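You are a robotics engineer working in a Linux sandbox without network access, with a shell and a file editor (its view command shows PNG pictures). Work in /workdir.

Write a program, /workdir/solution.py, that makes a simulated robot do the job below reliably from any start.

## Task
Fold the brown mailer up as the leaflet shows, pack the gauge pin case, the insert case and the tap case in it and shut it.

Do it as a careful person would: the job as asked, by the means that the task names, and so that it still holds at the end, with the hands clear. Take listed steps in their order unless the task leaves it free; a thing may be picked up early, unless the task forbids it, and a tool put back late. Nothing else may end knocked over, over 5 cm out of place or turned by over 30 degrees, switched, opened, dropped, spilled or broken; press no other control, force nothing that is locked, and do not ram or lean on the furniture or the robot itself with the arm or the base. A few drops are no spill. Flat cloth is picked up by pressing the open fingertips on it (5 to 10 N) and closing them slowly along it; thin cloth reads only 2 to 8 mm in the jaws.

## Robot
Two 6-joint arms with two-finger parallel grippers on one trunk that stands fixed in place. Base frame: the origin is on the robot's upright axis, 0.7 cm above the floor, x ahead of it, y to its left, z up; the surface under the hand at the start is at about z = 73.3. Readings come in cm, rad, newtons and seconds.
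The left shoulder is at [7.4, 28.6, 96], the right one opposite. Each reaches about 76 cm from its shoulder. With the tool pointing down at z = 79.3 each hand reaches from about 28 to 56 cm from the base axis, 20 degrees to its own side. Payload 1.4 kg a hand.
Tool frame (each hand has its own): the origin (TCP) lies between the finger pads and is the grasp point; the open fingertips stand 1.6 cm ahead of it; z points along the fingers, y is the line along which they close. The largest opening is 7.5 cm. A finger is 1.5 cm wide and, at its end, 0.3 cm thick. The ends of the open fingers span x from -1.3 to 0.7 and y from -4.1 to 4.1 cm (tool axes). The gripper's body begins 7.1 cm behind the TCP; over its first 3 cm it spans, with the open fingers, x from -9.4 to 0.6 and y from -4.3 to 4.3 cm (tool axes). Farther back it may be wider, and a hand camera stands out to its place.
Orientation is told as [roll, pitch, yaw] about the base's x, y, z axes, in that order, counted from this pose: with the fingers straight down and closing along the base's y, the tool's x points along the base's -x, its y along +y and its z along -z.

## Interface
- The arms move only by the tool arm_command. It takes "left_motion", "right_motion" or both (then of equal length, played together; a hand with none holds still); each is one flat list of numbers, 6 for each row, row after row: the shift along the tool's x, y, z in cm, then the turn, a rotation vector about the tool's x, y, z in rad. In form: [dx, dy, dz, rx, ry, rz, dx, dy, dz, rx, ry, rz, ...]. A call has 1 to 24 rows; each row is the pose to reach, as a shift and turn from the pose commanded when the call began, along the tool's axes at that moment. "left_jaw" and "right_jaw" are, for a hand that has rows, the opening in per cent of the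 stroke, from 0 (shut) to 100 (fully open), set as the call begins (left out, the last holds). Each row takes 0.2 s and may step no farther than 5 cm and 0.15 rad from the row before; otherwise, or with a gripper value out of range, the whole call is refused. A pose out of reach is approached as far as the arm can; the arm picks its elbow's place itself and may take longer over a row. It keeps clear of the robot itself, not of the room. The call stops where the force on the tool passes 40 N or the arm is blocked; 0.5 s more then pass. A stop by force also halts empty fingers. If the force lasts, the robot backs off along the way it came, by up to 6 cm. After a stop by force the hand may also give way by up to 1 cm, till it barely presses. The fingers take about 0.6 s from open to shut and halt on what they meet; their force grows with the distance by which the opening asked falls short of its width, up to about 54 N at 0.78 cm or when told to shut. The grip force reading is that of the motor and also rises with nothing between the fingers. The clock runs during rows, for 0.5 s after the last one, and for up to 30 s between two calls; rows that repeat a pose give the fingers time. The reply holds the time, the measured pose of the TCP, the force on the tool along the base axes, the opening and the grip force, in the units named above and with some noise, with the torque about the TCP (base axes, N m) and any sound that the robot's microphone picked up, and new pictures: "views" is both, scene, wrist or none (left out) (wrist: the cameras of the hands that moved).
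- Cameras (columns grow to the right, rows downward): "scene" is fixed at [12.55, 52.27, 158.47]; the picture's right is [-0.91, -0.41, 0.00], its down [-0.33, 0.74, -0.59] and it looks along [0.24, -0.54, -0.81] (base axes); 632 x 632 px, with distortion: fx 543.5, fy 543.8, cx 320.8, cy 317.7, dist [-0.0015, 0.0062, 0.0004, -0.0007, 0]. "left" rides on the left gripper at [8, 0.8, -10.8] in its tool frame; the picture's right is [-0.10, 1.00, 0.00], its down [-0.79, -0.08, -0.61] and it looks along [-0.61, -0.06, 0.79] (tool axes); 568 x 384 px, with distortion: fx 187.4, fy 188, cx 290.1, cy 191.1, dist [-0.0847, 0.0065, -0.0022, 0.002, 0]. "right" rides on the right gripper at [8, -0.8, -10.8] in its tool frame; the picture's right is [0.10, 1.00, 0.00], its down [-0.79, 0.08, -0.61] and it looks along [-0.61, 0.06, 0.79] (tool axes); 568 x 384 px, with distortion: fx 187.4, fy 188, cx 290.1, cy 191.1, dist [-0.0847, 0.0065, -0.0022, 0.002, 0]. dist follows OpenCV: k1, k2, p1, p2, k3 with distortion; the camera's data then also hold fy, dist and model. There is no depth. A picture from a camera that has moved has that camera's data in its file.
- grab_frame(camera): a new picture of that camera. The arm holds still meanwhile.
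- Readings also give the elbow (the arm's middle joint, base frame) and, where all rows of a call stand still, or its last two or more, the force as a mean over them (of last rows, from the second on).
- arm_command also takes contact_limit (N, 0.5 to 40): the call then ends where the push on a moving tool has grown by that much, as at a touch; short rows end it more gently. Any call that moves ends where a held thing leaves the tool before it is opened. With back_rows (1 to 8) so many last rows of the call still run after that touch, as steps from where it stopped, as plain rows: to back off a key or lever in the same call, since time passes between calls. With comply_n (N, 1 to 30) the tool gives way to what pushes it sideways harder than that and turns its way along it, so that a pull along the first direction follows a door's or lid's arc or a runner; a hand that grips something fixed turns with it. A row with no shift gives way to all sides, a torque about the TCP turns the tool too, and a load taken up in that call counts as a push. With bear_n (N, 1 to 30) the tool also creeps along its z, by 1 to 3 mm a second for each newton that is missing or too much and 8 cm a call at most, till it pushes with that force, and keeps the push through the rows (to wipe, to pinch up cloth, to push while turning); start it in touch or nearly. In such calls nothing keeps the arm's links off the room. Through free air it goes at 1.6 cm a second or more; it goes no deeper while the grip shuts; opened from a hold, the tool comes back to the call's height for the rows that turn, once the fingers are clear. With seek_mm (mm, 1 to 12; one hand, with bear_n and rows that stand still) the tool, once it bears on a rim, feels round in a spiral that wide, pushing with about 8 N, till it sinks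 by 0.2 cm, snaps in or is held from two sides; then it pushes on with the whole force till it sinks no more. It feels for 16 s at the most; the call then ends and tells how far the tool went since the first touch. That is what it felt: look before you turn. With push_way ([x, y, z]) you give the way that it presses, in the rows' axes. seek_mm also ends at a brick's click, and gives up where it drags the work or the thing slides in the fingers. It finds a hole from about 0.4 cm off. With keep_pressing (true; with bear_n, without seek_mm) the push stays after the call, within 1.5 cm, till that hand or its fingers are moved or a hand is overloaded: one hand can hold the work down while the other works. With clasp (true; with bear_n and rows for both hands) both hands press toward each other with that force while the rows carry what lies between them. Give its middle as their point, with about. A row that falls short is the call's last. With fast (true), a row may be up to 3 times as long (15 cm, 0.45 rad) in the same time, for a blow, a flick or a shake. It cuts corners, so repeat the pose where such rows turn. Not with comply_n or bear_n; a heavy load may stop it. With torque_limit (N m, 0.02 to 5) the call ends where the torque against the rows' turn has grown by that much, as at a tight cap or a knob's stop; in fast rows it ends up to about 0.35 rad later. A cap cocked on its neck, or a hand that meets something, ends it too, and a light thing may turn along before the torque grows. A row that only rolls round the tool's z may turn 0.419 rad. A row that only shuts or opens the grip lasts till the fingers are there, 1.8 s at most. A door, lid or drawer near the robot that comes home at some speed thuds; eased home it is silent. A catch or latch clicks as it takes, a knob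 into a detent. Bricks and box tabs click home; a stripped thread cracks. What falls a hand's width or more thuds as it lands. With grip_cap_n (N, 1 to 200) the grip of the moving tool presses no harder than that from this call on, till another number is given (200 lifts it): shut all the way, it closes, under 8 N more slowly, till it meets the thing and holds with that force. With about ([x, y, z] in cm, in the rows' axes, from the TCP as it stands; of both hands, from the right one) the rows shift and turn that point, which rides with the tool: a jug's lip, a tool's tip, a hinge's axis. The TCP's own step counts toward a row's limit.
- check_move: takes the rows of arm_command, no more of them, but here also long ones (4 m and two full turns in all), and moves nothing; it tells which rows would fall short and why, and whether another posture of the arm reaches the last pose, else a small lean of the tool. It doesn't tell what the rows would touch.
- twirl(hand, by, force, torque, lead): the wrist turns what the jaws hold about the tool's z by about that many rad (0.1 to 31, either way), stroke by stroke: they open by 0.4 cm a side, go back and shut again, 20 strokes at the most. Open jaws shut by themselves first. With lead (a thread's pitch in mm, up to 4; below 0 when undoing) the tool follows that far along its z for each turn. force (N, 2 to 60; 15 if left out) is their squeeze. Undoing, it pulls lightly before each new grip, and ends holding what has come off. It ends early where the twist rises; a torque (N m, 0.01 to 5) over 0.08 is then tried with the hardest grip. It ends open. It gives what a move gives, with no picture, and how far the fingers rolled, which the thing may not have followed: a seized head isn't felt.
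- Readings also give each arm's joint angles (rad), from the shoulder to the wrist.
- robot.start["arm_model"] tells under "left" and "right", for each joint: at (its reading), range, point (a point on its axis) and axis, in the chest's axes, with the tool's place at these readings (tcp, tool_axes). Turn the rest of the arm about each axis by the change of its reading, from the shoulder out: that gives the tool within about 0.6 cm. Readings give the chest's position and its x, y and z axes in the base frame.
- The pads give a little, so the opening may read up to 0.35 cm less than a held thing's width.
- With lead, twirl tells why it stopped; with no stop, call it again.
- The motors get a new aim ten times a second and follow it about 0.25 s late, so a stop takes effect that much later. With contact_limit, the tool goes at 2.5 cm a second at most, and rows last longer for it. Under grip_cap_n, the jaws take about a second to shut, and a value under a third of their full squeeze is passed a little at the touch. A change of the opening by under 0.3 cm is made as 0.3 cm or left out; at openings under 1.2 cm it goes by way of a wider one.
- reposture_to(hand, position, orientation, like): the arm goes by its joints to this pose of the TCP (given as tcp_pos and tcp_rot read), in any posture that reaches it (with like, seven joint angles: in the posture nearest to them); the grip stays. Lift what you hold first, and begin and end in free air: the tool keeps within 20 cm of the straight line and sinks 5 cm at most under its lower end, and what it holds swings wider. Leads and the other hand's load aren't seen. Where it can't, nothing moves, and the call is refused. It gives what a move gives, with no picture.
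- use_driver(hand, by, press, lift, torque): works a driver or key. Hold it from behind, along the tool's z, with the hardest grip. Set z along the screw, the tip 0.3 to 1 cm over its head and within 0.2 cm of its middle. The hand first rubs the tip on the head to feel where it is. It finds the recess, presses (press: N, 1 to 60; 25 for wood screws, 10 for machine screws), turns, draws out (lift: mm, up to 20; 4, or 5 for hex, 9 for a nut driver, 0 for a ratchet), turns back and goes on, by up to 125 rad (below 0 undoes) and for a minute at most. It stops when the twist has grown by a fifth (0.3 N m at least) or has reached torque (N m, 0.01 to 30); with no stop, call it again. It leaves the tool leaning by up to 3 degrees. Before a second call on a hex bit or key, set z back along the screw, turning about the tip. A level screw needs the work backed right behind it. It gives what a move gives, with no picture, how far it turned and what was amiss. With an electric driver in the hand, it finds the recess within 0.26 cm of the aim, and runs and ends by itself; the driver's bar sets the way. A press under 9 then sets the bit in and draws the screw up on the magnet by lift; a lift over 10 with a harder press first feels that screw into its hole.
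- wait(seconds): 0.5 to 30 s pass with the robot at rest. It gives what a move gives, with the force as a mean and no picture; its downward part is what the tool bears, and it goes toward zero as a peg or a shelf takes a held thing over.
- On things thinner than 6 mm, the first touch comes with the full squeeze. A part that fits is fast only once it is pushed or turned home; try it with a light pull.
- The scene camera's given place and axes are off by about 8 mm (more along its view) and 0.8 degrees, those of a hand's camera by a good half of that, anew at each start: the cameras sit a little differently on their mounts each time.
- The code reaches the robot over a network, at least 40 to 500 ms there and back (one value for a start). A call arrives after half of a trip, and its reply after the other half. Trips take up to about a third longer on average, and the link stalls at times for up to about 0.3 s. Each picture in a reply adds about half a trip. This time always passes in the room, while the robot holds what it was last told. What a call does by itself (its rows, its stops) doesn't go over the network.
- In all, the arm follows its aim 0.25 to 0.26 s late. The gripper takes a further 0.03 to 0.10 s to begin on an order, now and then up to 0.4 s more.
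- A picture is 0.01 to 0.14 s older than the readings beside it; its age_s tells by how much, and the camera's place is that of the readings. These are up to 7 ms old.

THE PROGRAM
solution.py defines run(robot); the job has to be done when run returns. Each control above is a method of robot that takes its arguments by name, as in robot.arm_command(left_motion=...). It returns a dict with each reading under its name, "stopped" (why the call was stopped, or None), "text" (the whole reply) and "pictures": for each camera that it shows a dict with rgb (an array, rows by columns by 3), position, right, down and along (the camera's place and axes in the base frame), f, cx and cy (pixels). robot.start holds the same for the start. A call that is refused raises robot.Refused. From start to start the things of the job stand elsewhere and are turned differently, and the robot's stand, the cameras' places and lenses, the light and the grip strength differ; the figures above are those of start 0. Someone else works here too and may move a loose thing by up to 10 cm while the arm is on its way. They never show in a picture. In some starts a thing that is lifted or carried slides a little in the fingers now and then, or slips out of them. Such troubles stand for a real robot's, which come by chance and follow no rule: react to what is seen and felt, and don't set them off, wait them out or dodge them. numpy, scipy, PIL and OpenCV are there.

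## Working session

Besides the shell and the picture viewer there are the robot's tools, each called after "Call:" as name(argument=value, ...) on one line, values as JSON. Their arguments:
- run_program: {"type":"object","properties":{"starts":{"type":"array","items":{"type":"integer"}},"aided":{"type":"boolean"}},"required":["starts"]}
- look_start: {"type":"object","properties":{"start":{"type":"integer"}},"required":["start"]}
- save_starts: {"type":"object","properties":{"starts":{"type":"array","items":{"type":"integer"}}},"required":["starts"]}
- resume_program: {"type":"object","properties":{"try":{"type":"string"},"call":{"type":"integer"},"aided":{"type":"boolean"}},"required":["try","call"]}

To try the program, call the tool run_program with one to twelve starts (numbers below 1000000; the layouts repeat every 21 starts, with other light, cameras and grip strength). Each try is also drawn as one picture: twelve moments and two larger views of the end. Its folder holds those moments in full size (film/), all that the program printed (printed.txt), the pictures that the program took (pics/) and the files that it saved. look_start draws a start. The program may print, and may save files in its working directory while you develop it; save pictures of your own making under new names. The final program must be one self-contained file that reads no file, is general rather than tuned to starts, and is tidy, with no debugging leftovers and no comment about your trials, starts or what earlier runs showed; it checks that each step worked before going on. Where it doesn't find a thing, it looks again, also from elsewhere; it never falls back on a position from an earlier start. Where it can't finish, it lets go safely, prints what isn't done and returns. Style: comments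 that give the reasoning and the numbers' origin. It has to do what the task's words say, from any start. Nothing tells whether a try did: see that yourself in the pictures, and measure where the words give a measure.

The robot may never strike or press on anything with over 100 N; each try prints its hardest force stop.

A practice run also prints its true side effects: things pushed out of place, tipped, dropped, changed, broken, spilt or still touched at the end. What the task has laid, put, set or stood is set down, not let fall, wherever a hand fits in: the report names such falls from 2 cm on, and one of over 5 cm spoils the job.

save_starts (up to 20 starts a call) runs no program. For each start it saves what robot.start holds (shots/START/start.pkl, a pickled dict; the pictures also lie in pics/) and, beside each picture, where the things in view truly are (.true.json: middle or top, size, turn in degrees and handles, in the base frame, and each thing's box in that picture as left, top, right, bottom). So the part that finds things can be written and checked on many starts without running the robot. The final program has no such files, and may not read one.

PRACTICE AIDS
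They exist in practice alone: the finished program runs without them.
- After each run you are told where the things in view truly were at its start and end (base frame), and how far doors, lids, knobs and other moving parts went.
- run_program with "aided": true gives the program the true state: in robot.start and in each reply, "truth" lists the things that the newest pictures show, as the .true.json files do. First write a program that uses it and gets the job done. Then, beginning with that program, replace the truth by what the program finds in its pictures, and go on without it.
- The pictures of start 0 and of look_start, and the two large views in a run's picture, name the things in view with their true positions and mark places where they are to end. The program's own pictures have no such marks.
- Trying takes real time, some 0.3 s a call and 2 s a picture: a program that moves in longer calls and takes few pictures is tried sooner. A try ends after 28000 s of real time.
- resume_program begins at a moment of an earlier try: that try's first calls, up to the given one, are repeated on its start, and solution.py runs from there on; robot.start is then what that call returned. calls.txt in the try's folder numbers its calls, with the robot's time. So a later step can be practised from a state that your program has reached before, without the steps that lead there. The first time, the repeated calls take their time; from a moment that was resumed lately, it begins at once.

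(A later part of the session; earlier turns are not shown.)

```bash
cd /workdir; cat src/f_walls.py src/y_job.py src/z_run.py src/i_lid.py
```

```text
# ------------------------------------------------------------------ the front and back walls

# A crease that is held folded for DWELL seconds keeps about 0.65 of what lay beyond its first
# 15 degrees. So a wall stays upright only after a fold to some 150 degrees.
ELASTIC, KEPT, DWELL = 15.0, 0.65, 15.0
PRIED = 16.0   # from this angle on a finger gets under a wall's edge


def rest_after(angle):
    return KEPT * max(angle - ELASTIC, 0)


def crease_moment(angle, length):
    """What it takes (N cm) to fold a crease on at this angle; felt at the wrist on the front wall."""
    return length * np.interp(angle, (0, ELASTIC, 180), (0, 0.65, 1.8))


def expect_rest(cell, folded):
    cell.tracker.assume({name: max(rest_after(angle), cell.mailer.angles[name])
                         for name, angle in folded.angles.items() if angle > cell.mailer.angles[name] + 5}, 8)


def pry_keys(mailer, along, camera, lean, top=62):
    """Raises the front wall's free edge. One open finger presses the floor down near the crease,
    the other squeezes against the cut edge, and the hand rolls over the first."""
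    outward, beside, inside = vec(0, -1, 0), vec(camera, 0, 0), 0.8

    def key(roll, press, outer, lift=0.0):
        """outer is the part of the press that the outer finger bears."""
        angle = max(roll + np.degrees(np.arcsin(inside * sind(roll) / HEIGHT)), mailer.angles["front wall"])
        opening = inside * cosd(roll) + HEIGHT * cosd(angle - roll)
        half = opening / 2 * (cosd(roll) * outward + sind(roll) * UP)
        tip = vec(along, inside - HALF_DEPTH, lift + HALF_CARD + 0.25 * sind(max(roll, 0)) + 0.55 * sind(lean))
        fingers = cosd(lean) * (sind(roll) * outward - cosd(roll) * UP) - sind(lean) * beside
        return Key(mailer.pose(tip + half, fingers, beside, -press * UP, np.cross(half, UP) * (press - 2 * outer)),
                   opening + 0.9 * (roll < 0), mailer.bent({"front wall": angle}))

    # At -2.4 degrees one fingertip is on the card and the other on the bench. Both slide a little as
    # the jaws shut, which evens out their load. 22 N then keep the inner one from sliding on.
    return [key(-2.4, 0, 0, 1.5), key(-2.4, 0, 0), key(-2.4, 18, 6), key(0, 22, 0),
            *(key(roll, 22, -2.5) for roll in np.linspace(4, top, 7))]


def pry(cell):
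    way = arrange(cell, ways(pry_keys, lean=(12, 0), along=(-5, 5), camera=(-1, 1)), front_ways()); print('  pry',way.side,way.make.keywords)
    side = way.side
    stand_by(cell, OTHER[side], way.make(cell.mailer))
    keys = approach(cell, way)
    follow(cell, side, keys[1:3]); hand(cell,side,'press')
    cell.grip(side, 0, grip_cap_n=16); hand(cell,side,f'squeeze {cell.reply[side+"_grasp_force"]}')
    # The pause after each step lets the jaws take up their slack.
    for reached in range(3, len(keys)):
        follow(cell, side, [keys[reached]], 6); hand(cell,side,'roll')
        if cell.arms[side].opening < HEIGHT - 1.3:   # the edge has slipped out
            break
    else:
        cell.wait(DWELL)
    # Rolled back this far, the outer finger lets the wall spring back without pressing it down.
    cell.move({side: [shifted(keys[max(reached - 3, 3)].pose, 0)]}, 8, {side: STROKE})
    withdraw(cell, side, 3)
    expect_rest(cell, keys[reached].mailer)
    look(cell, anywhere("front wall", 0, 60), shift=2); tell(cell,f'{cell.match:.2f}')


def twist_keys(mailer, name, grasp, start, yielding=0, top=154):
    """Folds a pinched wall over, pressing down so that the bench takes the crease's moment."""
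    keys = []
    for angle in np.linspace(start, top, 7):
        shape = mailer.bent({grasp.panel: -yielding * max(angle - 90, 0) / (top - 90), name: angle})
        keys.append(Key(grasp_pose(shape, grasp, 0, 8, crease_moment(angle, 19) / 6), 0.3, shape))
    shape = mailer.bent({name: 88})
    return keys + [Key(grasp_pose(shape, grasp, back), 2.6, shape) for back in (0, 4)]


def fold_keys(mailer, name, grasp, opening, yielding=0, least=30):
    """The hand clears the bench from `least` degrees on. A wall that is lower is scooped up by its edge."""
    angle, edge = mailer.angles[name], PANELS[name].outward * (HALF_DEPTH + HEIGHT)
    shape = mailer.bent({name: max(angle, least)})
    lower = (mailer.point(edge, name) - shape.point(edge, name)) * (angle > PRIED - 5)
    keys = [Key(shifted(grasp_pose(shape, grasp, back), lower * (back > 0)), opening, shape) for back in (2 * opening, 2, 0)]
    return keys + twist_keys(mailer, name, grasp, shape.angles[name], yielding)


def front_ways():
    grasps = [Grasp("front wall", along, slant, camera) for slant in (75, 60, 90, 45) for along in (-5, 5) for camera in (-1, 1)]
    return ways(partial(fold_keys, name="front wall", opening=2.0), grasp=grasps)


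def twist(cell, side, wall, keys):
    follow(cell, side, keys[:-2], 6)
    cell.wait(DWELL); hand(cell,side,'top'); snap(cell,'top',OTHER[side])
    cell.move({side: [shifted(key.pose, 0) for key in (keys[-4], keys[-2])]}, 7)
    let_go(cell, side)
    cell.tracker.expect(keys[-1].mailer, 2)
    expect_rest(cell, keys[-3].mailer)
    cell.tracker.assume({f"{end} {wall} ear": -12 for end in SIDE}, 10)   # the side walls have bent them back
    cell.tracker.assume({"lid": 0}, 6)
    look(cell, anywhere(wall + " wall", 10, 105), shift=2); tell(cell,f'{cell.match:.2f}')


def fold_wall(cell, wall, options):
    way = arrange(cell, options); print('  fold',way.side,way.make.keywords)
    stand_by(cell, OTHER[way.side], way.make(cell.mailer))
    keys = approach(cell, way)
    follow(cell, way.side, keys[1:3]); hand(cell,way.side,'in')
    pinch(cell, way.side)
    twist(cell, way.side, wall, keys[3:])


FRONT_CREASE = vec(0, -HALF_DEPTH, 0)
SAG = 42.0   # by up to so much the front crease opens under the weight of the rest of the blank


def tipped(mailer, tilt, lift=0.0, **angles):
    return mailer.bent({name + " wall": angle for name, angle in angles.items()}).tilted((tilt, 0, 0), FRONT_CREASE, lift)


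def ear_grasp(side):
    """The lid leaves nothing but an ear to take the back wall by. It may yield at the end of the fold."""
    return Grasp(side + " back ear", -12.5 * SIDE[side], 42, -SIDE[side])


def back_keys(mailer, side, shift, yielding, tilt, held):
    """The holder lifts the mailer by its front wall, which gives the other hand room to pinch the ear.
    On the way it may shift it toward the lid, to where the flat blank would not have had room."""
    grasp, rest = ear_grasp(side), mailer.angles["back wall"]
    there = Mailer(mailer.point(shift * vec(0.6 * SIDE[side], 0.8, 0)), mailer.R, mailer.angles)
    shown = tipped(there, tilt - rest, 5, front=mailer.angles["front wall"] - SAG)
    down = tipped(there, 45 - rest, front=min(85 - rest, mailer.angles["front wall"]))
    keys = [Key(grasp_pose(shape, grasp, back), opening, shape, grasp_pose(shape, held))
            for shape, back, opening in ((shown, 8, 3.5), (shown, 0, 3.5), (down, 0, 0.3))]
    for share in (0.3, 0.6, 0.85):
        shape = tipped(there, (45 - rest) * (1 - share), back=rest + (60 - rest) * share)
        keys.append(Key(grasp_pose(shape, grasp, 0, 1.5, 2 * HALF_DEPTH), 0.3, shape))
    return hold_keys(mailer, held) + keys + twist_keys(there, "back wall", grasp, 60, yielding)


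def back_ways():
    options = []
    for (side, s), (shift, grasps) in itertools.product(SIDE.items(), (
            (0, ((3, 60, -1), (3, 60, 1), (3, 80, -1), (3, 80, 1))), (7, ((3, 80, -1), (5.5, 110, -1))))):
        held = [Grasp("front wall", along * s, slant, camera * s) for along, slant, camera in grasps]
        options += sided_ways(partial(back_keys, shift=shift), side, yielding=(30, 45), tilt=(25, 35), held=held)
    return options


def hold_up(cell, holder, key):
    """Lifts the mailer by its front wall, and sees how far the rest of it sags."""
    follow(cell, holder, holding([key]))
    cell.settle(holder, within=0.3); hand(cell,holder,'tipped')
    cell.tracker.expect(key.mailer, 0.5)
    cell.tracker.assume({"front wall": key.mailer.angles["front wall"]})
    shapes = [tipped(key.mailer, more, front=key.mailer.angles["front wall"] + more) for more in range(-30, 31, 3)]
    hanging = cell.tracker.likeliest(cell.views(), shapes, ~CARRIED["front wall"]); tell(cell,f"hanging {hanging.angles['front wall']:.0f}")
    cell.tracker.expect(hanging, 0.5)
    cell.tracker.assume({name: hanging.angles[name] for name in ("front wall", "back wall", "lid")}, 4)


def raise_back_wall(cell):
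    if cell.mailer.angles["back wall"] > 50:   # then its ears are within reach as it stands
        return fold_wall(cell, "back", [way for side in SIDE for way in ways(
            partial(fold_keys, name="back wall", grasp=ear_grasp(side), opening=3.5), [side], yielding=(30, 45))])
    way = arrange(cell, back_ways()); print('  back',way.side,way.make.keywords)
    side, holder = way.side, OTHER[way.side]
    keys = take_hold(cell, way).make(cell.mailer)
    hold_up(cell, holder, keys[0])
    look(cell, shift=1.5); tell(cell,f'tipped {cell.match:.2f}')
    reach = approach(cell, Way(side, lambda mailer: [
        Key(riding(key.pose, side + " back ear", key.mailer, mailer), key.opening, mailer) for key in keys[:2]]))
    tell(cell,f'near {cell.match:.2f}')
    follow(cell, side, reach[1:]); hand(cell,side,'in')
    pinch(cell, side)
    cell.move({side: [keys[2].pose], holder: [keys[2].hold]})
    cell.tracker.expect(keys[2].mailer, 1)
    cell.tracker.assume({"front wall": keys[3].mailer.angles["front wall"]})
    let_go(cell, holder)
    stand_by(cell, holder, keys); snap(cell,'alone',holder,side)
    twist(cell, side, "back", keys[3:])


# ------------------------------------------------------------------ the job

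# A step is worked at till it is seen to be done. Its doubts are those to look into after trouble.
Step = namedtuple("Step", "what done work doubts")
ATTEMPTS = 8


def folded_to(name, least):
    return lambda cell: cell.mailer.angles[name] > least


def job():
    """The steps in the leaflet's order. The cases go in before the lid's flaps bar the way."""
    def crease(name, least, work, low=-20):
        return Step("fold the " + name, folded_to(name, least), work, [anywhere(name, low, 110)])

    yield Step("find the mailer", lambda cell: cell.surveyed, survey, [])
    for name in CASES:
        yield Step("find the " + name, lambda cell, name=name: name in cell.cases, partial(seek_case, name=name), [])
    yield Step("pry the front wall up", folded_to("front wall", PRIED), pry, [anywhere("front wall", 0, 60)])
    yield crease("front wall", 74, partial(fold_wall, wall="front", options=front_ways()), 0)
    yield crease("back wall", 74, raise_back_wall, 0)
    for side, wall in itertools.product(SIDE, ("front", "back")):
        yield crease(f"{side} {wall} ear", 68, partial(fold_ear, side=side, wall=wall))
    for side in SIDE:
        yield Step(f"lock the {side} side wall", folded_to(side + " outer wall", 80), partial(fold_side, side=side), [side_states(side)])
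    for name in [*SLOTS] * 2:   # a later case may shift an earlier one
        yield Step("pack the " + name, partial(is_packed, name=name), partial(pack, name=name), [])
    for side in SIDE:
        yield crease(side + " lid wing", 86, partial(fold_wing, side=side))
    yield crease(TUCK, 48, fold_tuck)
    yield Step("shut the lid", folded_to("lid", 85), shut_lid, [LID_STATES])


def seek_case(cell, name):
    """Looks over the bench from one place after another till a case is seen."""
    for x, y, swing in ((48, 28, 10), (48, 46, -20), (66, 15, 20), (40, 0, 35), (30, 40, -45)):
        for side in sorted(SIDE, key=lambda side: -SIDE[side] * cell.cases.get(name, cell.mailer).p[1]):
            try:
                cell.travel(side, watching(cell, side, vec(x, SIDE[side] * y, 0), swing))
            except Trouble:
                continue
            if find_case(cell, cell.views(side), name):
                tellcase(cell,name)
                return
    raise Trouble(f"the {name} is nowhere to be seen")


def find_cases(cell, views):
    for name in CASES:
        if name not in cell.inside and not find_case(cell, views, name):
            seek_case(cell, name)


def clear_hands(cell):
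    """Lets go of everything, the holding hand last and only once the mailer is back on the bench."""
    for side in sorted(SIDE, key=lambda side: cell.arms[side].anchor is not None):
        arm = cell.arms[side]
        if arm.case and arm.opening > 1.1:
            put_aside(cell, side)
        arm.load, arm.case = np.zeros((0, 4)), None
        if arm.anchor:
            cell.move({side: [arm.anchor]})
        if arm.anchor or cell.clearance(side, cell.joints(side), arm.opening) < 1:
            withdraw(cell, side, 4, max(arm.opening, 2.4))
    cell.tracker.reset(cell.tracker.AT["lift"], 0, 0.002)
    for side in sorted(SIDE, key=lambda side: -SIDE[side] * cell.pose(side).p[1]):
        stand_by(cell, side)


def carry_out(cell, step):
    """True once the step is done. After a try that seems to have failed the hands stand back,
    and everything is looked at afresh."""
    for cell.failures in range(ATTEMPTS):
        try:
            if cell.failures and cell.surveyed:
                clear_hands(cell)
                find_cases(cell, look(cell, *step.doubts, shift=3)); tell(cell,f'recovered {cell.match:.2f}')
            if not step.done(cell):
                step.work(cell); mark(cell,step.what)
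            if step.done(cell):
                return True
        except Trouble as trouble:
            print(f"{step.what}: {trouble}"); print('TROUBLE',traceback.format_exc().count('\n'),[l.split(' in ')[-1] for l in traceback.format_exc().split('\n') if 'File' in l])
    return False


def run(robot):
    cell, steps = Cell(robot), list(job())
    while steps and carry_out(cell, steps[0]):
        steps.pop(0)
    undone = list(dict.fromkeys(step.what for step in steps))
    try:
        clear_hands(cell)
    except Trouble as trouble:
        undone.append(f"take the hands clear ({trouble})")
    print("Not done: " + "; ".join(undone) if undone else "The mailer is packed and shut.")


# ------------------------------------------------------------------ the lid

TUCK = "tuck flap"
# The flap is either free or held by the front wall.
LID_STATES = [{"lid": lid, TUCK: tuck} for lid in range(-5, 91, 5) for tuck in (55, 179 - lid) if tuck < 112]


def wring(cell, side, keys):
    """Pinches card at the second key, folds it, and lets it come back by the last four."""
    follow(cell, side, keys[1:2])
    pinch(cell, side)
    follow(cell, side, keys[2:-4], 6)
    cell.wait(DWELL); hand(cell,side,'top'); snap(cell,'top',side,OTHER[side],'scene')
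    follow(cell, side, keys[-4:-1], 7)
    withdraw(cell, side, 4.5, keys[-1].opening)
    expect_rest(cell, keys[-5].mailer)


def wing_keys(mailer, side, lean, top=160):
    """Pinches a wing from above and turns it against the lid. The hand presses the mailer onto the
    bench the harder the farther it turns, so that the mailer does not turn along."""
    name, s = side + " lid wing", SIDE[side]
    fingers = vec(s * sind(lean), -cosd(lean), 0)

    def key(angle, opening, back=0.0, press=0.0):
        shape = mailer.bent({name: angle, TUCK: mailer.angles[TUCK] - np.interp(angle, (115, top), (0, 35))})
        pose = shape.pose(vec(-12.3 * s, 17.5, 0) - back * fingers, fingers, (-s, 0, 0), panel=name)
        lever = mailer.point((-np.interp(angle, (0, 90, top), (10, 6.5, 4)) * s, HALF_DEPTH, 0)) - pose.p
        return Key(Pose(pose.p, pose.R, -press * UP, np.cross(lever, -press * UP)), opening, shape)

    start = mailer.angles[name]
    keys = [key(start, 3.0, 4), key(start, 3.0)]
    keys += [key(angle, 0.3, press=np.interp(angle, (40, 90, 130), (3, 6, 12))) for angle in np.linspace(start, top, 9)[1:]]
    return keys + [key(130, 0.3), key(100, 0.3), key(94, 2.2), key(94, 2.2, 4)]


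def wing_ways(side):
    return sided_ways(wing_keys, side, lean=(42,))


def fold_wing(cell, side):
    way = arrange(cell, wing_ways(side)); print('  wing',way.side,way.make.keywords)
    stand_by(cell, OTHER[side], way.make(cell.mailer))
    wring(cell, side, approach(cell, way))
    cell.tracker.assume({"lid": cell.mailer.angles["lid"], TUCK: -5}, 6)
    look(cell, anywhere(side + " lid wing", -20, 120), shift=2); tell(cell,f'{cell.match:.2f}')


def tuck_keys(mailer, side, slant, sway, held):
    """Pinches the flap from the side and turns it forward, while the lid sways back. It is to rest
    well short of square: only then does it press on the front wall and keep the lid shut."""
    s, lid, tuck = SIDE[side], mailer.angles["lid"], mailer.angles[TUCK]
    fingers = vec(s * cosd(slant), -sind(slant), 0)

    def key(lid, tuck, opening, back=0.0):
        shape = mailer.bent({"lid": lid, TUCK: tuck})
        tip = vec(-4.5 * s, PANELS[TUCK].crease + 2.6, 0) - back * fingers
        return Key(shape.pose(tip, fingers, (0, -1, 0), panel=TUCK), opening, shape)

    keys = [key(lid, tuck, 3.0, 5), key(lid, tuck, 3.0)]
    keys += [key(*angles, 0.3) for angles in np.linspace((lid, tuck), (-sway, 115), 6)[1:]]
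    return with_hold(keys + [key(-20, 80, 0.3), key(10, 56, 0.3), key(-6, 64, 2.6), key(-6, 64, 2.6, 5)], mailer, held)


def tuck_ways():
    return [way for side in SIDE for way in sided_ways(tuck_keys, side, sway=(38, 48), slant=(48, 56), held=holds(side))]


def fold_tuck(cell):
    way = arrange(cell, tuck_ways(), lid_ways()); print('  tuck',way.make.keywords)
    wring(cell, way.side, approach(cell, take_hold(cell, way)))
    let_go(cell, OTHER[way.side])
    cell.tracker.assume({"lid": -6}, 6)
    look(cell, anywhere(TUCK, 0, 100), shift=1.5); tell(cell,f'{cell.match:.2f}')


def lid_keys(mailer, camera, lean, tucked=113):
    """One fingertip on the flap draws the lid forward. The other lands on the lid, and the jaws bend the
    flap till its edge passes inside the front wall (104 degrees at least). That finger then shuts the lid."""
    crease, start = PANELS[TUCK].crease, (mailer.angles["lid"], mailer.angles[TUCK])

    def key(shape, tip, finger, tilt, opening, press=0.0, inward=0.0):
        """The tip is that of the front finger (-1) or of the back one (1); they point `tilt` to the back."""
        lid = shape.angles["lid"]
        push = inward * vec(0, sind(lid), -cosd(lid)) - press * vec(0, cosd(lid), sind(lid))
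        fingers = cosd(lean) * vec(0, sind(tilt), -cosd(tilt)) - vec(camera * sind(lean), 0, 0)
        middle = tip - finger * opening / 2 * vec(0, cosd(tilt), sind(tilt)) - 0.5 * abs(sind(lean)) * fingers
        return Key(mailer.pose(middle, fingers, (camera, 0, 0), push), opening, shape)

    def touches(lid, tuck):
        shape = mailer.bent({"lid": lid, TUCK: tuck})
        points = [shape.point((0, crease + along, -HALF_CARD), panel) for along, panel in ((3.5, TUCK), (-3.5, "lid"))]
        return shape, *((points - mailer.p) @ mailer.R)

    def astride(lid, tuck, press=0.0, inward=0.0, lift=0.0):
        shape, front, back = touches(lid, tuck)
        return key(shape, front + lift * UP, -1, max(lid + tuck / 2 - 90, -5), norm(back - front), press, inward)

    def on_lid(lid, tilt, opening, press=0.0):
        shape, _, back = touches(lid, 180 - lid)
        return key(shape, back, 1, tilt, opening, press)

    keys = [astride(*start, lift=3)] + [astride(*values) for values in np.linspace((*start, 0, 0), (30, 90, 2, 2), 4)]
    keys += [astride(32, 102, 2, 3)] + [astride(33, tucked, 2, 3)] * 4 + [astride(55, tucked, 2, 1), astride(75, tucked, 3)]
    keys += [on_lid(79, 25, 4.2, 4), on_lid(83, 10, 4.9, 4), on_lid(86, 0, 5.8, 5), on_lid(90, 0, 5.8, 9)]
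    return keys + [keys[-1]._replace(pose=shifted(keys[-1].pose, 4 * UP))]


def lid_ways():
    return ways(lid_keys, lean=(0, 20, -20), camera=(1, -1))


def shut_lid(cell):
    way = arrange(cell, lid_ways()); print('  lid',way.side,way.make.keywords)
    side = way.side
    stand_by(cell, OTHER[side], way.make(cell.mailer))
    keys = approach(cell, way)
    work_jaws(cell, side, keys[1:-7]); snap(cell,'squeezed',OTHER[side],'scene')
    work_jaws(cell, side, keys[-7:-1])
    cell.wait(DWELL)
    follow(cell, side, keys[-1:])
    cell.tracker.assume({"lid": 90, TUCK: 90}, 3); snap(cell,'up')
    stand_by(cell, side)
    look(cell, LID_STATES, shift=1.5); tell(cell,f'{cell.match:.2f}')
```

```bash
cd /workdir; cat src/a_base.py; cat dev/harness.py dev/xa.py dev/mk.py dev/ed.py dev/dbg.py; sed -n '/^def anywhere/,$p' src/d_survey.py
```

```text
"""Folds a flat mailer, packs three cases in it and shuts it.

Lengths are in cm, forces in N, joint angles in rad and crease angles in degrees.
"""
import itertools
from collections import namedtuple
from functools import partial

import cv2
import numpy as np
from scipy.spatial.transform import Rotation

UP = np.array([0.0, 0.0, 1.0])
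SIDE = {"left": 1, "right": -1}
OTHER = {"left": "right", "right": "left"}


class Trouble(Exception):
    """A step cannot be done as things stand."""


# ------------------------------------------------------------------ geometry

def vec(*parts):
    return np.array(parts, float)


def unit(v):
    v = np.asarray(v, float)
    return v / (np.linalg.norm(v, axis=-1, keepdims=True) + 1e-12)


def norm(v):
    return np.linalg.norm(v, axis=-1)


def dot(a, b):
    return (a * b).sum(-1)


def sind(a):
    return np.sin(np.radians(a))


def cosd(a):
    return np.cos(np.radians(a))


def wrap(a):
    return (a + np.pi) % (2 * np.pi) - np.pi


def turn(rotvec):
    return Rotation.from_rotvec(rotvec).as_matrix()


def turn_of(matrix):
    return Rotation.from_matrix(matrix).as_rotvec()


def axes(z, x):
    """Axes with the given z, and x as near to the given one as may be."""
    z = unit(z)
    x = unit(np.asarray(x, float) - z * np.dot(x, z))
    return np.c_[x, np.cross(z, x), z]


# ------------------------------------------------------------------ the arms

# A hand's pose is that of the point midway between the fingertips, TIP ahead of the TCP.
# push and twist are the force and the torque that it is to put on the work there.
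Pose = namedtuple("Pose", "p R push twist", defaults=(np.zeros(3), np.zeros(3)))
TIP = 1.6
STROKE = 7.5

# Link lengths and joint ranges, as robot.start["arm_model"] gives them.
SHOULDER = vec(6, 30, 96)
UPPER_ARM, FOREARM, WRIST_LINK, ELBOW_ZERO = 26.4, 25.225, 7.4, 1.811
WRIST = vec(-4.4, 0, -16.63 - TIP)
Q_LOW = vec(-2.58, -1.535, 0.035, -1.535, 0.035, -2.059)
Q_HIGH = vec(3.01, 2.059, 3.054, 1.535, 3.106, 2.059)

Chain = namedtuple("Chain", "p R points axes")


def chain(side, q):
    """The tip's pose, and a point on and the direction of each joint axis; q is (..., 6)."""
    s = SIDE[side]
    q1, q2, q3, q4, q5, q6 = np.moveaxis(np.asarray(q, float), -1, 0)[..., None]
    out = np.cos(q1) * vec(1, 0, 0) - s * np.sin(q1) * vec(0, 1, 0)
    across = np.cos(q1) * vec(0, 1, 0) + s * np.sin(q1) * vec(1, 0, 0)

    def rising(a):
        return np.cos(a) * out + np.sin(a) * UP

    root = SHOULDER * [1, s, 1] + 0 * out
    shoulder = root + 2 * out
    elbow = shoulder + UPPER_ARM * rising(np.pi / 2 - q2)
    knuckle = elbow + FOREARM * rising(ELBOW_ZERO - q2 - q3)
    pitch = np.pi / 2 - q2 - q3 - q4
    wrist = knuckle + WRIST_LINK * rising(pitch)
    pivot = rising(pitch + np.pi / 2)
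    z = np.sin(q5) * rising(pitch) - s * np.cos(q5) * across
    level = np.sin(q5) * across + s * np.cos(q5) * rising(pitch)
    x = -np.cos(q6) * pivot - s * np.sin(q6) * level
    y = np.cos(q6) * level - s * np.sin(q6) * pivot
    R = np.stack([x, y, z], -1)
    return Chain(wrist - R @ WRIST, R, np.stack([root, shoulder, elbow, knuckle, wrist, wrist], -2),
                 np.stack([-s * UP + 0 * out, across, across, across, s * pivot, -s * z], -2))


def joints_for(side, p, R):
    """Joint angles for tip poses, and how far (rad) they stay inside the arm's limits."""
    s = SIDE[side]
    x, y, z = np.moveaxis(R, -1, 0)
    wrist = p + R @ WRIST - SHOULDER * [1, s, 1]
    out = unit(wrist * [1, 1, 0])
    pitch = np.arctan2(dot(z, out), -z[..., 2]) - np.pi / 2
    pivot = -np.sin(pitch)[..., None] * out + np.cos(pitch)[..., None] * UP
    far = dot(wrist, out) - 2 - WRIST_LINK * np.cos(pitch)
    high = wrist[..., 2] - WRIST_LINK * np.sin(pitch)
    span = np.hypot(far, high)
    bend = np.arccos(np.clip((span ** 2 - UPPER_ARM ** 2 - FOREARM ** 2) / (2 * UPPER_ARM * FOREARM), -1, 1))
    rise = np.arctan2(high, far) + np.arctan2(FOREARM * np.sin(bend), UPPER_ARM + FOREARM * np.cos(bend))
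    q2 = np.pi / 2 - rise
    q3 = ELBOW_ZERO - np.pi / 2 + bend
    q = np.stack([-s * np.arctan2(out[..., 1], out[..., 0]), q2, q3, np.pi / 2 - pitch - q2 - q3,
                  np.arccos(np.clip(s * np.cross(z, out)[..., 2], -1, 1)),
                  np.arctan2(-s * dot(y, pivot), -dot(x, pivot))], -1)
    return q, np.minimum(np.minimum(q - Q_LOW, Q_HIGH - q).min(-1), (UPPER_ARM + FOREARM - span) / 10)


def jacobian(side, q):
    """The tip's shift (cm) and turn for one rad of each joint, 6 x 6."""
    c = chain(side, q)
    return np.r_[np.cross(c.axes, c.p - c.points).T, c.axes.T]


def beads(a, b, count, radius):
    """A row of spheres (x, y, z, r) from a to b."""
    centres = np.linspace(a, b, count, axis=-2)
    return np.concatenate([centres, np.full(centres.shape[:-1] + (1,), radius)], -1)


# Spheres that fill the hand, in the tip's axes, sized from the robot's description and its
# pictures. A finger is a flat triangle: straight on the camera's side, with a heel opposite.
FINGER = np.vstack([beads((0.4, 0.15, -0.15), (-0.4, 0.15, -0.15), 2, 0.15),
                    beads((0.35, 0.25, -1.3), (-1.5, 0.25, -1.3), 3, 0.25),
                    beads((0.25, 0.35, -2.6), (-2.7, 0.35, -2.6), 3, 0.35),
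                    beads((0, 0.65, -4.3), (-4.4, 0.65, -4.3), 4, 0.65),
                    beads((-0.5, 1.1, -7), (-8.3, 1.1, -7), 5, 1.2)])
PALM = np.vstack([beads((-0.5, y, -9.6), (-8.3, y, -9.6), 4, 1.5) for y in (-3.2, 0, 3.2)]
                 + [beads((-4.4, 0, -12.5), (-4.4, 0, -19), 3, 3.3), [(-8.3, 0, -12, 1.6)],
                    beads((0, 0, -13.9), (6, 0, -13.5), 4, 1.0), [(8.7, 0, -13.3, 2.2)]])
TIP_BEADS = 2 * np.count_nonzero(FINGER[:, 2] > -2)
FINGER_BEADS = 2 * len(FINGER)
HAND_BEADS = FINGER_BEADS + len(PALM)


def arm_beads(side, q, opening, *load):
    """Spheres that fill the fingers from the tips on, the rest of the hand and the arm, in that order."""
    c = chain(side, q)
    finger = FINGER + [0, opening / 2, 0, 0]
    local = np.vstack([np.hstack([finger, finger * [1, -1, 1, 1]]).reshape(-1, 4), PALM, *load])
    centres = local[:, :3] @ np.swapaxes(c.R, -1, -2) + c.p[..., None, :]
    hand = np.concatenate([centres, 0 * centres[..., :1] + local[:, 3:]], -1)
    _, shoulder, elbow, knuckle, wrist, _ = np.moveaxis(c.points, -2, 0)
    motor = SIDE[side] * c.axes[..., 4, :]
    along = unit(knuckle - elbow)
    crank = elbow + 5.8 * np.cross(along, c.axes[..., 1, :]) + 1.4 * along
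    return np.concatenate([hand, beads(wrist + 3.5 * motor, wrist + 7 * motor, 2, 3.5),
                           beads(knuckle, knuckle, 1, 4.4), beads(knuckle, crank, 7, 3.5),
                           beads(crank, elbow, 2, 5.2), beads(elbow, (elbow + shoulder) / 2, 4, 3.5)], -2)


# ------------------------------------------------------------------ the mailer

HALF_CARD = 0.15
HALF_DEPTH = 5.4   # from the floor's middle to the front and back creases
HALF_WIDTH = 9.8   # to the side creases
HEIGHT = 5.8

Panel = namedtuple("Panel", "parent outward crease outline")


def blank_panels():
    """The flat blank, measured in its pictures.

    The origin is the floor's middle, y points to the lid, and left is -x. A panel hangs on its
    parent by a crease that lies `crease` from the origin, square to `outward`.
    """
    def mirror(outline):
        return [(-x, y) for x, y in reversed(outline)]

    def flip(outline):
        return [(x, -y) for x, y in reversed(outline)]

    def whole(half):
        return half + mirror(half)

    ear = [(9.5, 5.68), (14.2, 5.68), (14.5, 6.0), (14.5, 9.5), (12.0, 10.85), (9.5, 11.08)]
    inner = [(21.98, 1.7), (22.25, 1.8), (22.25, 3.8), (21.98, 3.9), (21.98, 4.82), (16.3, 5.15)]
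    wing = [(8.7, 11.5), (10.4, 12.1), (11.7, 13.2), (12.9, 14.8), (13.6, 16.3), (13.6, 19.3), (8.7, 21.1)]
    rows = {
        "floor": (None, (0, 1), 0, whole([(9.8, -5.4), (9.8, 5.4)])),
        "front wall": ("floor", (0, -1), 5.4,
                       whole([(0.55, -10.25), (0.95, -10.65), (1.1, -11.2), (9.5, -11.2), (9.5, -5.4)])),
        "back wall": ("floor", (0, 1), 5.4, whole([(9.5, 5.4), (9.5, 11.2)])),
        "lid": ("back wall", (0, 1), 11.2, whole([(8.7, 11.2), (8.7, 21.7)])),
        "tuck flap": ("lid", (0, 1), 21.7,
                      whole([(8.35, 21.7), (8.15, 25.0), (7.8, 25.95), (7.2, 26.55), (6.3, 26.9)])),
    }
    for side, s, place in (("right", 1, list), ("left", -1, mirror)):
        rows[side + " front ear"] = ("front wall", (s, 0), 9.5, place(flip(ear)))
        rows[side + " back ear"] = ("back wall", (s, 0), 9.5, place(ear))
        rows[side + " outer wall"] = ("floor", (s, 0), 9.8,
                                      place([(9.8, -5.55), (15.6, -5.55), (15.6, 5.55), (9.8, 5.55)]))
        rows[side + " wall top"] = (side + " outer wall", (s, 0), 15.6,
                                    place([(15.6, -5.2), (16.3, -5.2), (16.3, 5.2), (15.6, 5.2)]))
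        rows[side + " inner wall"] = (side + " wall top", (s, 0), 16.3, place(flip(inner) + inner))
        rows[side + " lid wing"] = ("lid", (s, 0), 8.7, place(wing))
    return {name: Panel(parent, vec(*outward, 0), crease, np.c_[outline, np.zeros(len(outline))])
            for name, (parent, outward, crease, outline) in rows.items()}


PANELS = blank_panels()
NAMES = list(PANELS)
CREASES = NAMES[1:]
# Maps of the blank at 1 mm a cell, with its origin at cell 300: each panel, and the distance to it.
PANEL_MASKS = np.array([cv2.fillPoly(np.zeros((600, 600), np.uint8), [np.int32(panel.outline[:, :2] * 10 + 300.5)], 1)
                        for panel in PANELS.values()]) > 0
PANEL_AWAY = np.array([cv2.distanceTransform(np.uint8(~mask), cv2.DIST_L2, 5) / 10 for mask in PANEL_MASKS])


class Mailer:
    """The floor's place p and axes R, and the angle of each crease."""

    def __init__(self, p, R, angles=None):
        self.p, self.R = p, R
        self.angles = {**dict.fromkeys(CREASES, 0.0), **(angles or {})}
        self.place = vec(p[0], p[1], np.arctan2(R[1, 0] - R[0, 1], R[0, 0] + R[1, 1]))
        self.frames = {"floor": (p, R)}
        for name in CREASES:
            parent, outward, crease, _ = PANELS[name]
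            origin, M = self.frames[parent]
            bend = cv2.Rodrigues(np.radians(self.angles[name]) * vec(outward[1], -outward[0], 0))[0]
            self.frames[name] = (origin + M @ (outward - bend @ outward) * crease, M @ bend)
        self.origins = np.array([self.frames[name][0] for name in NAMES])
        self.axes = np.array([self.frames[name][1] for name in NAMES])

    def bent(self, angles):
        return Mailer(self.p, self.R, {**self.angles, **angles})

    def put(self, place):
        return Mailer(vec(place[0], place[1], self.p[2]), turn(place[2] * UP), self.angles)

    def tilted(self, degrees, about, lift=0.0):
        """Turned by a rotation vector about a point, both in the floor's axes, and then lifted."""
        R = self.R @ turn(np.radians(degrees))
        return Mailer(self.point(about) - R @ vec(*about) + lift * UP, R, self.angles)

    def point(self, local, panel="floor"):
        origin, M = self.frames[panel]
        return origin + np.asarray(local, float) @ M.T

    def spread(self, points, panels):
        """Where points of the blank are, each on the panel with the given number."""
        return self.origins[panels] + np.einsum("nij,nj->ni", self.axes[panels], points)

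    def pose(self, tip, z, x, push=(0, 0, 0), twist=(0, 0, 0), panel="floor"):
        """A hand's pose, given in the axes of one panel."""
        M = self.frames[panel][1]
        return Pose(self.point(tip, panel), M @ axes(z, x), M @ vec(*push), M @ vec(*twist))

    def distance(self, points):
        """From each point to each panel."""
        local = np.einsum("...nj,njk->...nk", points[..., None, :] - self.origins, self.axes)
        x, y = np.moveaxis(np.clip(local[..., :2] * 10 + 300.5, 0, 599).astype(int), -1, 0)
        aside = PANEL_AWAY[np.arange(len(NAMES)), y, x] + np.maximum(abs(local[..., :2]).max(-1) - 30, 0)
        return np.hypot(aside, local[..., 2]) - HALF_CARD

import pickle,builtins,base64,traceback,zlib,time
np.set_printoptions(precision=2,suppress=True,linewidth=200)
OUT=open('out.txt','w')
def print(*a,**k): builtins.print(*a,file=OUT,flush=True,**k)
def short(n): return ''.join(w[0] for w in n.split()).upper() if n!='lid' else 'LID'
class Spy:
    def __init__(s,r): s.r=r; s.start=r.start; s.Refused=r.Refused; s.log=[dict(r.start)]; s.n=globals().get('CALL',0); s.cell=None; s.marks={}; s.T={}; s.eat(r.start)
    def eat(s,d):
        for t in d.get('truth') or []: s.T[t['name'].replace('brown mailer ','')]=dict(t,n=s.n)
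    def __getattr__(s,name):
        def f(**k):
            d=getattr(s.r,name)(**k); s.n+=1; s.eat(d); e=dict(d); e['n']=s.n
            if name=='grab_frame': e={**{a:b for a,b in s.cell.reply.items() if a!='pictures'},**e}; e['x']=s.cell.tracker.x.copy(); e['P']=s.cell.tracker.P.astype(float)
            e['pictures']={n:{**p,'rgb':cv2.imencode('.jpg',p['rgb'][...,::-1],[1,96,cv2.IMWRITE_JPEG_SAMPLING_FACTOR,cv2.IMWRITE_JPEG_SAMPLING_FACTOR_444])[1]} for n,p in (d.get('pictures') or {}).items()}
            s.log.append(e)
            odd=[l for l in d['text'].split('\n') if l and not l.startswith(('left_','right_','left j','right j','time','chest','stop','gripper_'))]
            if name=='arm_command' and (odd or d['stopped']): print('  !!',s.n,d['stopped'],*[o[:200] for o in odd])
            return d
        return f
import sys,types
sys.modules['solmod']=types.ModuleType('solmod'); Case.__module__='solmod'; sys.modules['solmod'].Case=Case
def mark(c,name):
    r,rep=c.robot,c.reply; r.marks[r.n]=zlib.compress(pickle.dumps(dict(arms={h:{k:(tuple(v) if isinstance(v,Pose) else v) for k,v in a.__dict__.items()} for h,a in c.arms.items()},
        tr={k:v for k,v in c.tracker.__dict__.items() if k not in('mailer','bench')},bench=c.bench.__dict__,cell={k:v for k,v in c.__dict__.items() if k not in('robot','reply','arms','tracker','bench')})))
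    print('== MARK',r.n,name,'t',rep['time_s'],'cpu',round(time.process_time()))
def restore(c,blob):
    S=pickle.loads(zlib.decompress(blob))
    for h,a in S['arms'].items(): c.arms[h].__dict__.update({k:(Pose(*v) if isinstance(v,tuple) else v) for k,v in a.items()})
    c.tracker.__dict__.update(S['tr']); c.bench.__dict__.update(S['bench']); c.__dict__.update(S['cell']); c.tracker.refresh()
def tell(c,tag=''):
    T=c.robot.T; m=T.get('brown mailer',{}); M=c.mailer
    print('  >>',c.robot.n,tag,M.p.round(1),round(np.degrees(M.place[2])),'|',*m.get('centre',[]),m.get('yaw'),m.get('tilt'),' '.join(f"{short(n)}={M.angles[n]:.0f}/{T.get(n,{}).get('now',np.nan):.0f}"+('?' if T.get(n,{}).get('n',-9)<c.robot.n-3 else '') for n in CREASES if abs(T.get(n,{}).get('now',0))>=3 or abs(M.angles[n])>=3))
def hand(c,h,tag=''):
    M=c.mailer; p=c.pose(h); g=c.arms[h].goal
    print('   ',c.robot.n,h[0],tag,'at',((p.p-M.p)@M.R).round(1),'err',((p.p-g.p)@M.R).round(1),np.degrees(turn_of(p.R@g.R.T)@M.R).round(0),'F',(c.arms[h].force@M.R).round(0),'T',(np.array(c.reply[h+'_torque'])@M.R*100).round(0),'w',c.arms[h].opening)
def tellcase(c,n):
    t=c.robot.T.get(n,{}); k=c.cases[n]; M=c.mailer; m=c.robot.T.get('brown mailer',{})
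    loc=lambda p,o,y:((np.array(p)-o)@turn(np.radians(y)*UP)).round(1)
    print('  cs',c.robot.n,n[:5],f'{c.match:.2f}',k.p[:2].round(1),round(np.degrees(k.yaw))%180,'|',t.get('centre'),t.get('yaw',0)%180,t.get('tilt'),*([loc(k.p,M.p,np.degrees(M.place[2])),loc(t['centre'],m['centre'],m['yaw'])] if t and m and in_box(M,k.p) else []))
def snap(c,tag='',*cams):
    c.views(*(cams or ['scene'])); tell(c,tag)
def run(robot):
    global CELL
    spy=Spy(robot); CELL=c=spy.cell=Cell(spy)
    if 'STATE' in globals(): restore(c,base64.b64decode(STATE)); c.take(robot.start)
    try: main(c); mark(c,'end')
    except Exception: print(*[l for l in traceback.format_exc().split("\n") if l.strip()[:1] not in "~^"][-7:],sep="\n")
    finally: pickle.dump(spy.log,open('log.pkl','wb')); pickle.dump(spy.marks,open('marks.pkl','wb'))
_fit=Tracker.fit
def _spyfit(t,views,*a,**k):
    r=_fit(t,views,*a,**k)
    for v in views:
        if hasattr(v,'entry'): e=visible_edges(t.mailer,v); v.entry['edges']=(e.uv.astype(np.float32),e.silhouette)
    return r
Tracker.fit=_spyfit
_views=Cell.views
def _spyviews(c,*a):
    V=_views(c,*a)
    for v,e in zip(V,c.robot.log[-len(V):]): v.entry=e
    return V
Cell.views=_spyviews
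def main(c):
    S=list(job()); first=0
    if 'STATE' in globals():
        first=c.stage if hasattr(c,'stage3') else c.stage+4+(c.stage>0); c.surveyed=True
    c.stage3=1
    for k,step in list(enumerate(S))[first:globals().get('LAST',99)]:
        if k: c.stage=k
        if not carry_out(c,step): print('GAVE UP',step.what); break
    else: print('DONE')
    clear_hands(c)
# usage: mk.py exp.py [run call]  -> solution.py = src + harness + exp (+ state of that mark)
import sys,glob,pickle,base64
s=''.join(open(f).read() for f in sorted(glob.glob('../src/[a-y]_*.py')))+open('harness.py').read()
if len(sys.argv)>2:
    r=sys.argv[2].split('_'); d=glob.glob(f'../runs/{int(r[0]):03d}_start'+(r[1] if r[1:] else '*'))[0]
    s+=f"CALL={sys.argv[3]}\nSTATE={base64.b64encode(pickle.load(open(d+'/marks.pkl','rb'))[int(sys.argv[3])])}\n"
open('../solution.py','w').write(s+open(sys.argv[1]).read())
import re
def sub(f,a,b):
    f='/workdir/src/'+f; s=open(f).read(); assert s.count(a)==1,(f,a,s.count(a)); open(f,'w').write(s.replace(a,b))
def redef(f,name,text):
    "replace a top-level def or a method"
    f='/workdir/src/'+f; s=open(f).read(); m=re.search(r'^( *)def '+name+r'\(',s,re.M); ind=m.group(1)
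    e=re.search(r'\n+(?= {0,%d}\S)|\n*\Z'%len(ind),s[m.end():]); open(f,'w').write(s[:m.start()]+text.strip('\n')+s[m.end()+e.start():])
# exec'd: gives c restored from a dry or real run's mark: D=folder, K=mark
exec(open('env.py').read())
from common import load
_o=os.getcwd(); os.chdir('/workdir/tmp'); exec(open('/workdir/dev/harness.py').read()); os.chdir(_o); del print
def state(D,K=None):
    if not D.startswith('d'): r=D.split('_'); D=glob.glob(f'../runs/{int(r[0]):03d}_start'+(r[1] if r[1:] else '*'))[0]
    else: D='../tmp/'+D
    class R: start=load(3)[0]
    c=Cell(R); M=pickle.load(open(D+'/marks.pkl','rb')); restore(c,M[K or max(M)]); return c
def why(c,side,keys,first=FINGER_BEADS):
    q,room=joints_for(side,*stacked(keys))
    print(' room',room, 'ease',ease(c,side,*stacked(keys)))
    for sp,k,qq in zip(swept(side,keys),keys,q):
        s=sp[first:]; D=np.c_[k.mailer.distance(s[:,:3]),s[:,2]-c.bench.z]-s[:,3:]; i,j=np.unravel_index(D.argmin(),D.shape)
        print('  ',np.degrees(qq).round(),round(D.min(),1),i+first,(NAMES+['bench'])[j],'chest',chest_gap(sp).round(1),'leaf',gap_between(sp,c.obstacles['leaflet']).round(1),'other',gap_between(sp,c.beads(OTHER[side])).round(1))
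def anywhere(crease, low, high):
    return [{crease: angle} for angle in np.arange(low, high + 1, 3.0)]


def look(cell, *doubts, shift=0.4):
    """Brings the mailer's state up to date. It may have slid by `shift`, and each doubt lists the
    settings that some creases may have. Where it isn't there, it is sought farther afield."""
    tracker, views = cell.tracker, cell.views()
    steady = ~swinging(name for folds in doubts for name in folds[0])
    before, results = (tracker.x, tracker.P), []
    for reach, swing in ((shift, 0.1 * shift), (13, 0.8)):
        tracker.x, tracker.P = before[0].copy(), before[1].copy()
        if reach >= 1:
            tracker.search_place(views, reach, swing, steady)
        tracker.reset(tracker.AT["place"], tracker.part("place"), min(reach, 2) * vec(1, 1, 0.08))
        for folds in doubts:
            tracker.choose(views, folds)
        results.append((tracker.fit(views, WIDE[1 + (reach < 1):]), tracker.x, tracker.P))
        if results[-1][0] > 0.6:
            break
    cell.match, tracker.x, tracker.P = max(results, key=lambda result: result[0])
    tracker.refresh()
    for name, case in list(cell.inside.items()):
        note_case(cell, name, Case(cell.mailer.point(case.p), case.yaw + cell.mailer.place[2]))
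    return views
```

```bash
cd /workdir/dev; cat tx.py; for r in ../runs/051_start*; do echo $r; grep -h "out of reach" $r/out.txt | cut -c1-330 | head -8; done; grep -h "out of reach" ../runs/0[3-5]*/out.txt | sed 's/[0-9.]\+/N/g' | sort | uniq -c | sort -rn | head -20 | cut -c1-260
```

```text
exec(open('logs.py').read())
L=pickle.load(open(rundir(sys.argv[1])+'/log.pkl','rb'))
for e in L[1:]:
    if str(e['n']) in sys.argv[2:]: print(e['n'],e['stopped'],[l for l in e['text'].split('\n') if l and not l.startswith(('left_','right_','left j','right j','time','chest','gripper_'))])
../runs/051_start1
../runs/051_start2
../runs/051_start4
  !! 458 None left hand out of reach, approached as far as the arm can: row 13 (row 13: the arm would meet the other arm; short by 0.4 cm and 0.035 rad)
  !! 459 None left hand out of reach, approached as far as the arm can: row 1 (row 1: the arm would meet the other arm; short by 0.4 cm and 0.017 rad)
  !! 460 None left hand out of reach, approached as far as the arm can: row 1 (row 1: the arm would meet the other arm; short by 0.4 cm and 0.017 rad)
  !! 604 None right hand out of reach, approached as far as the arm can: row 4 (row 4: joint 4 at its end (1 is at the shoulder); short by 0.6 cm and 0.017 rad)
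  !! 766 None right hand out of reach, approached as far as the arm can: row 14 (row 14: the arm would meet the other arm; short by 0.5 cm and 0.07 rad)
  !! 769 None right hand out of reach, approached as far as the arm can: row 2 (row 2: the arm would meet the other arm; short by 2.3 cm and 0.035 rad)
  !! 853 None right hand out of reach, approached as far as the arm can: row 14 (row 14: the arm would meet the other arm; short by 0.5 cm and 0.087 rad)
  !! 854 None right hand out of reach, approached as far as the arm can: row 1 (row 1: the arm would meet the other arm; short by 0.5 cm and 0.035 rad)
../runs/051_start7
  !! 585 None left hand out of reach, approached as far as the arm can: row 13 (row 13: the arm would meet the other arm; short by 0.9 cm and 0.087 rad)
  !! 586 None left hand out of reach, approached as far as the arm can: row 1 (row 1: the arm would meet the other arm; short by 0.4 cm and 0.07 rad)
  !! 587 None left hand out of reach, approached as far as the arm can: row 1 (row 1: the arm would meet the other arm; short by 0.5 cm and 0.07 rad)
pack the gauge pin case: the gauge pin case is out of reach
pack the gauge pin case: the gauge pin case is out of reach
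pack the gauge pin case: the gauge pin case is out of reach
pack the gauge pin case: the gauge pin case is out of reach
pack the gauge pin case: the gauge pin case is out of reach
../runs/051_start9
  !! 449 None left hand out of reach, approached as far as the arm can: row 14 (row 14: the arm would meet the other arm; short by 0.5 cm and 0.052 rad)
  !! 457 None left hand out of reach, approached as far as the arm can: row 4 (row 4: the arm would meet the robot's body; short by 1.6 cm and 0.052 rad)
  !! 458 None left hand out of reach, approached as far as the arm can: row 1 (row 1: the arm would meet the robot's body; short by 1.1 cm and 0.035 rad)
  !! 459 None left hand out of reach, approached as far as the arm can: row 1 (row 1: the arm would meet the robot's body; short by 1.1 cm and 0.035 rad)
  !! 460 stopped in row 5 (left hand): the held thing left the tool; the commanded pose is now the measured one left hand out of reach, approached as far as the arm can: row 4 (row 4: the arm would meet the other arm; short by 0.4 cm and 0.0 rad)
     26   !! N None right hand out of reach, approached as far as the arm can: row N (row N: the arm would meet the other arm; short by N cm and N rad)
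      8 pack the gauge pin case: the gauge pin case is out of reach
      7   !! N None left hand out of reach, approached as far as the arm can: row N (row N: the arm would meet the other arm; short by N cm and N rad)
      4 pack the tap case: the tap case is out of reach
      3   !! N None left hand out of reach, approached as far as the arm can: row N (row N: the arm would meet the robot's body; short by N cm and N rad)
      1   !! N stopped in row N (left hand): the held thing left the tool; the commanded pose is now the measured one left hand out of reach, approached as far as the arm can: row N (row N: the arm would meet the other arm; short by N cm and N rad)
      1   !! N None right hand out of reach, approached as far as the arm can: row N (row N: the arm can't take that pose from this posture; short by N cm and N rad)
      1   !! N None right hand out of reach, approached as far as the arm can: row N (row N: joint N at its end (N is at the shoulder); short by N cm and N rad)
```

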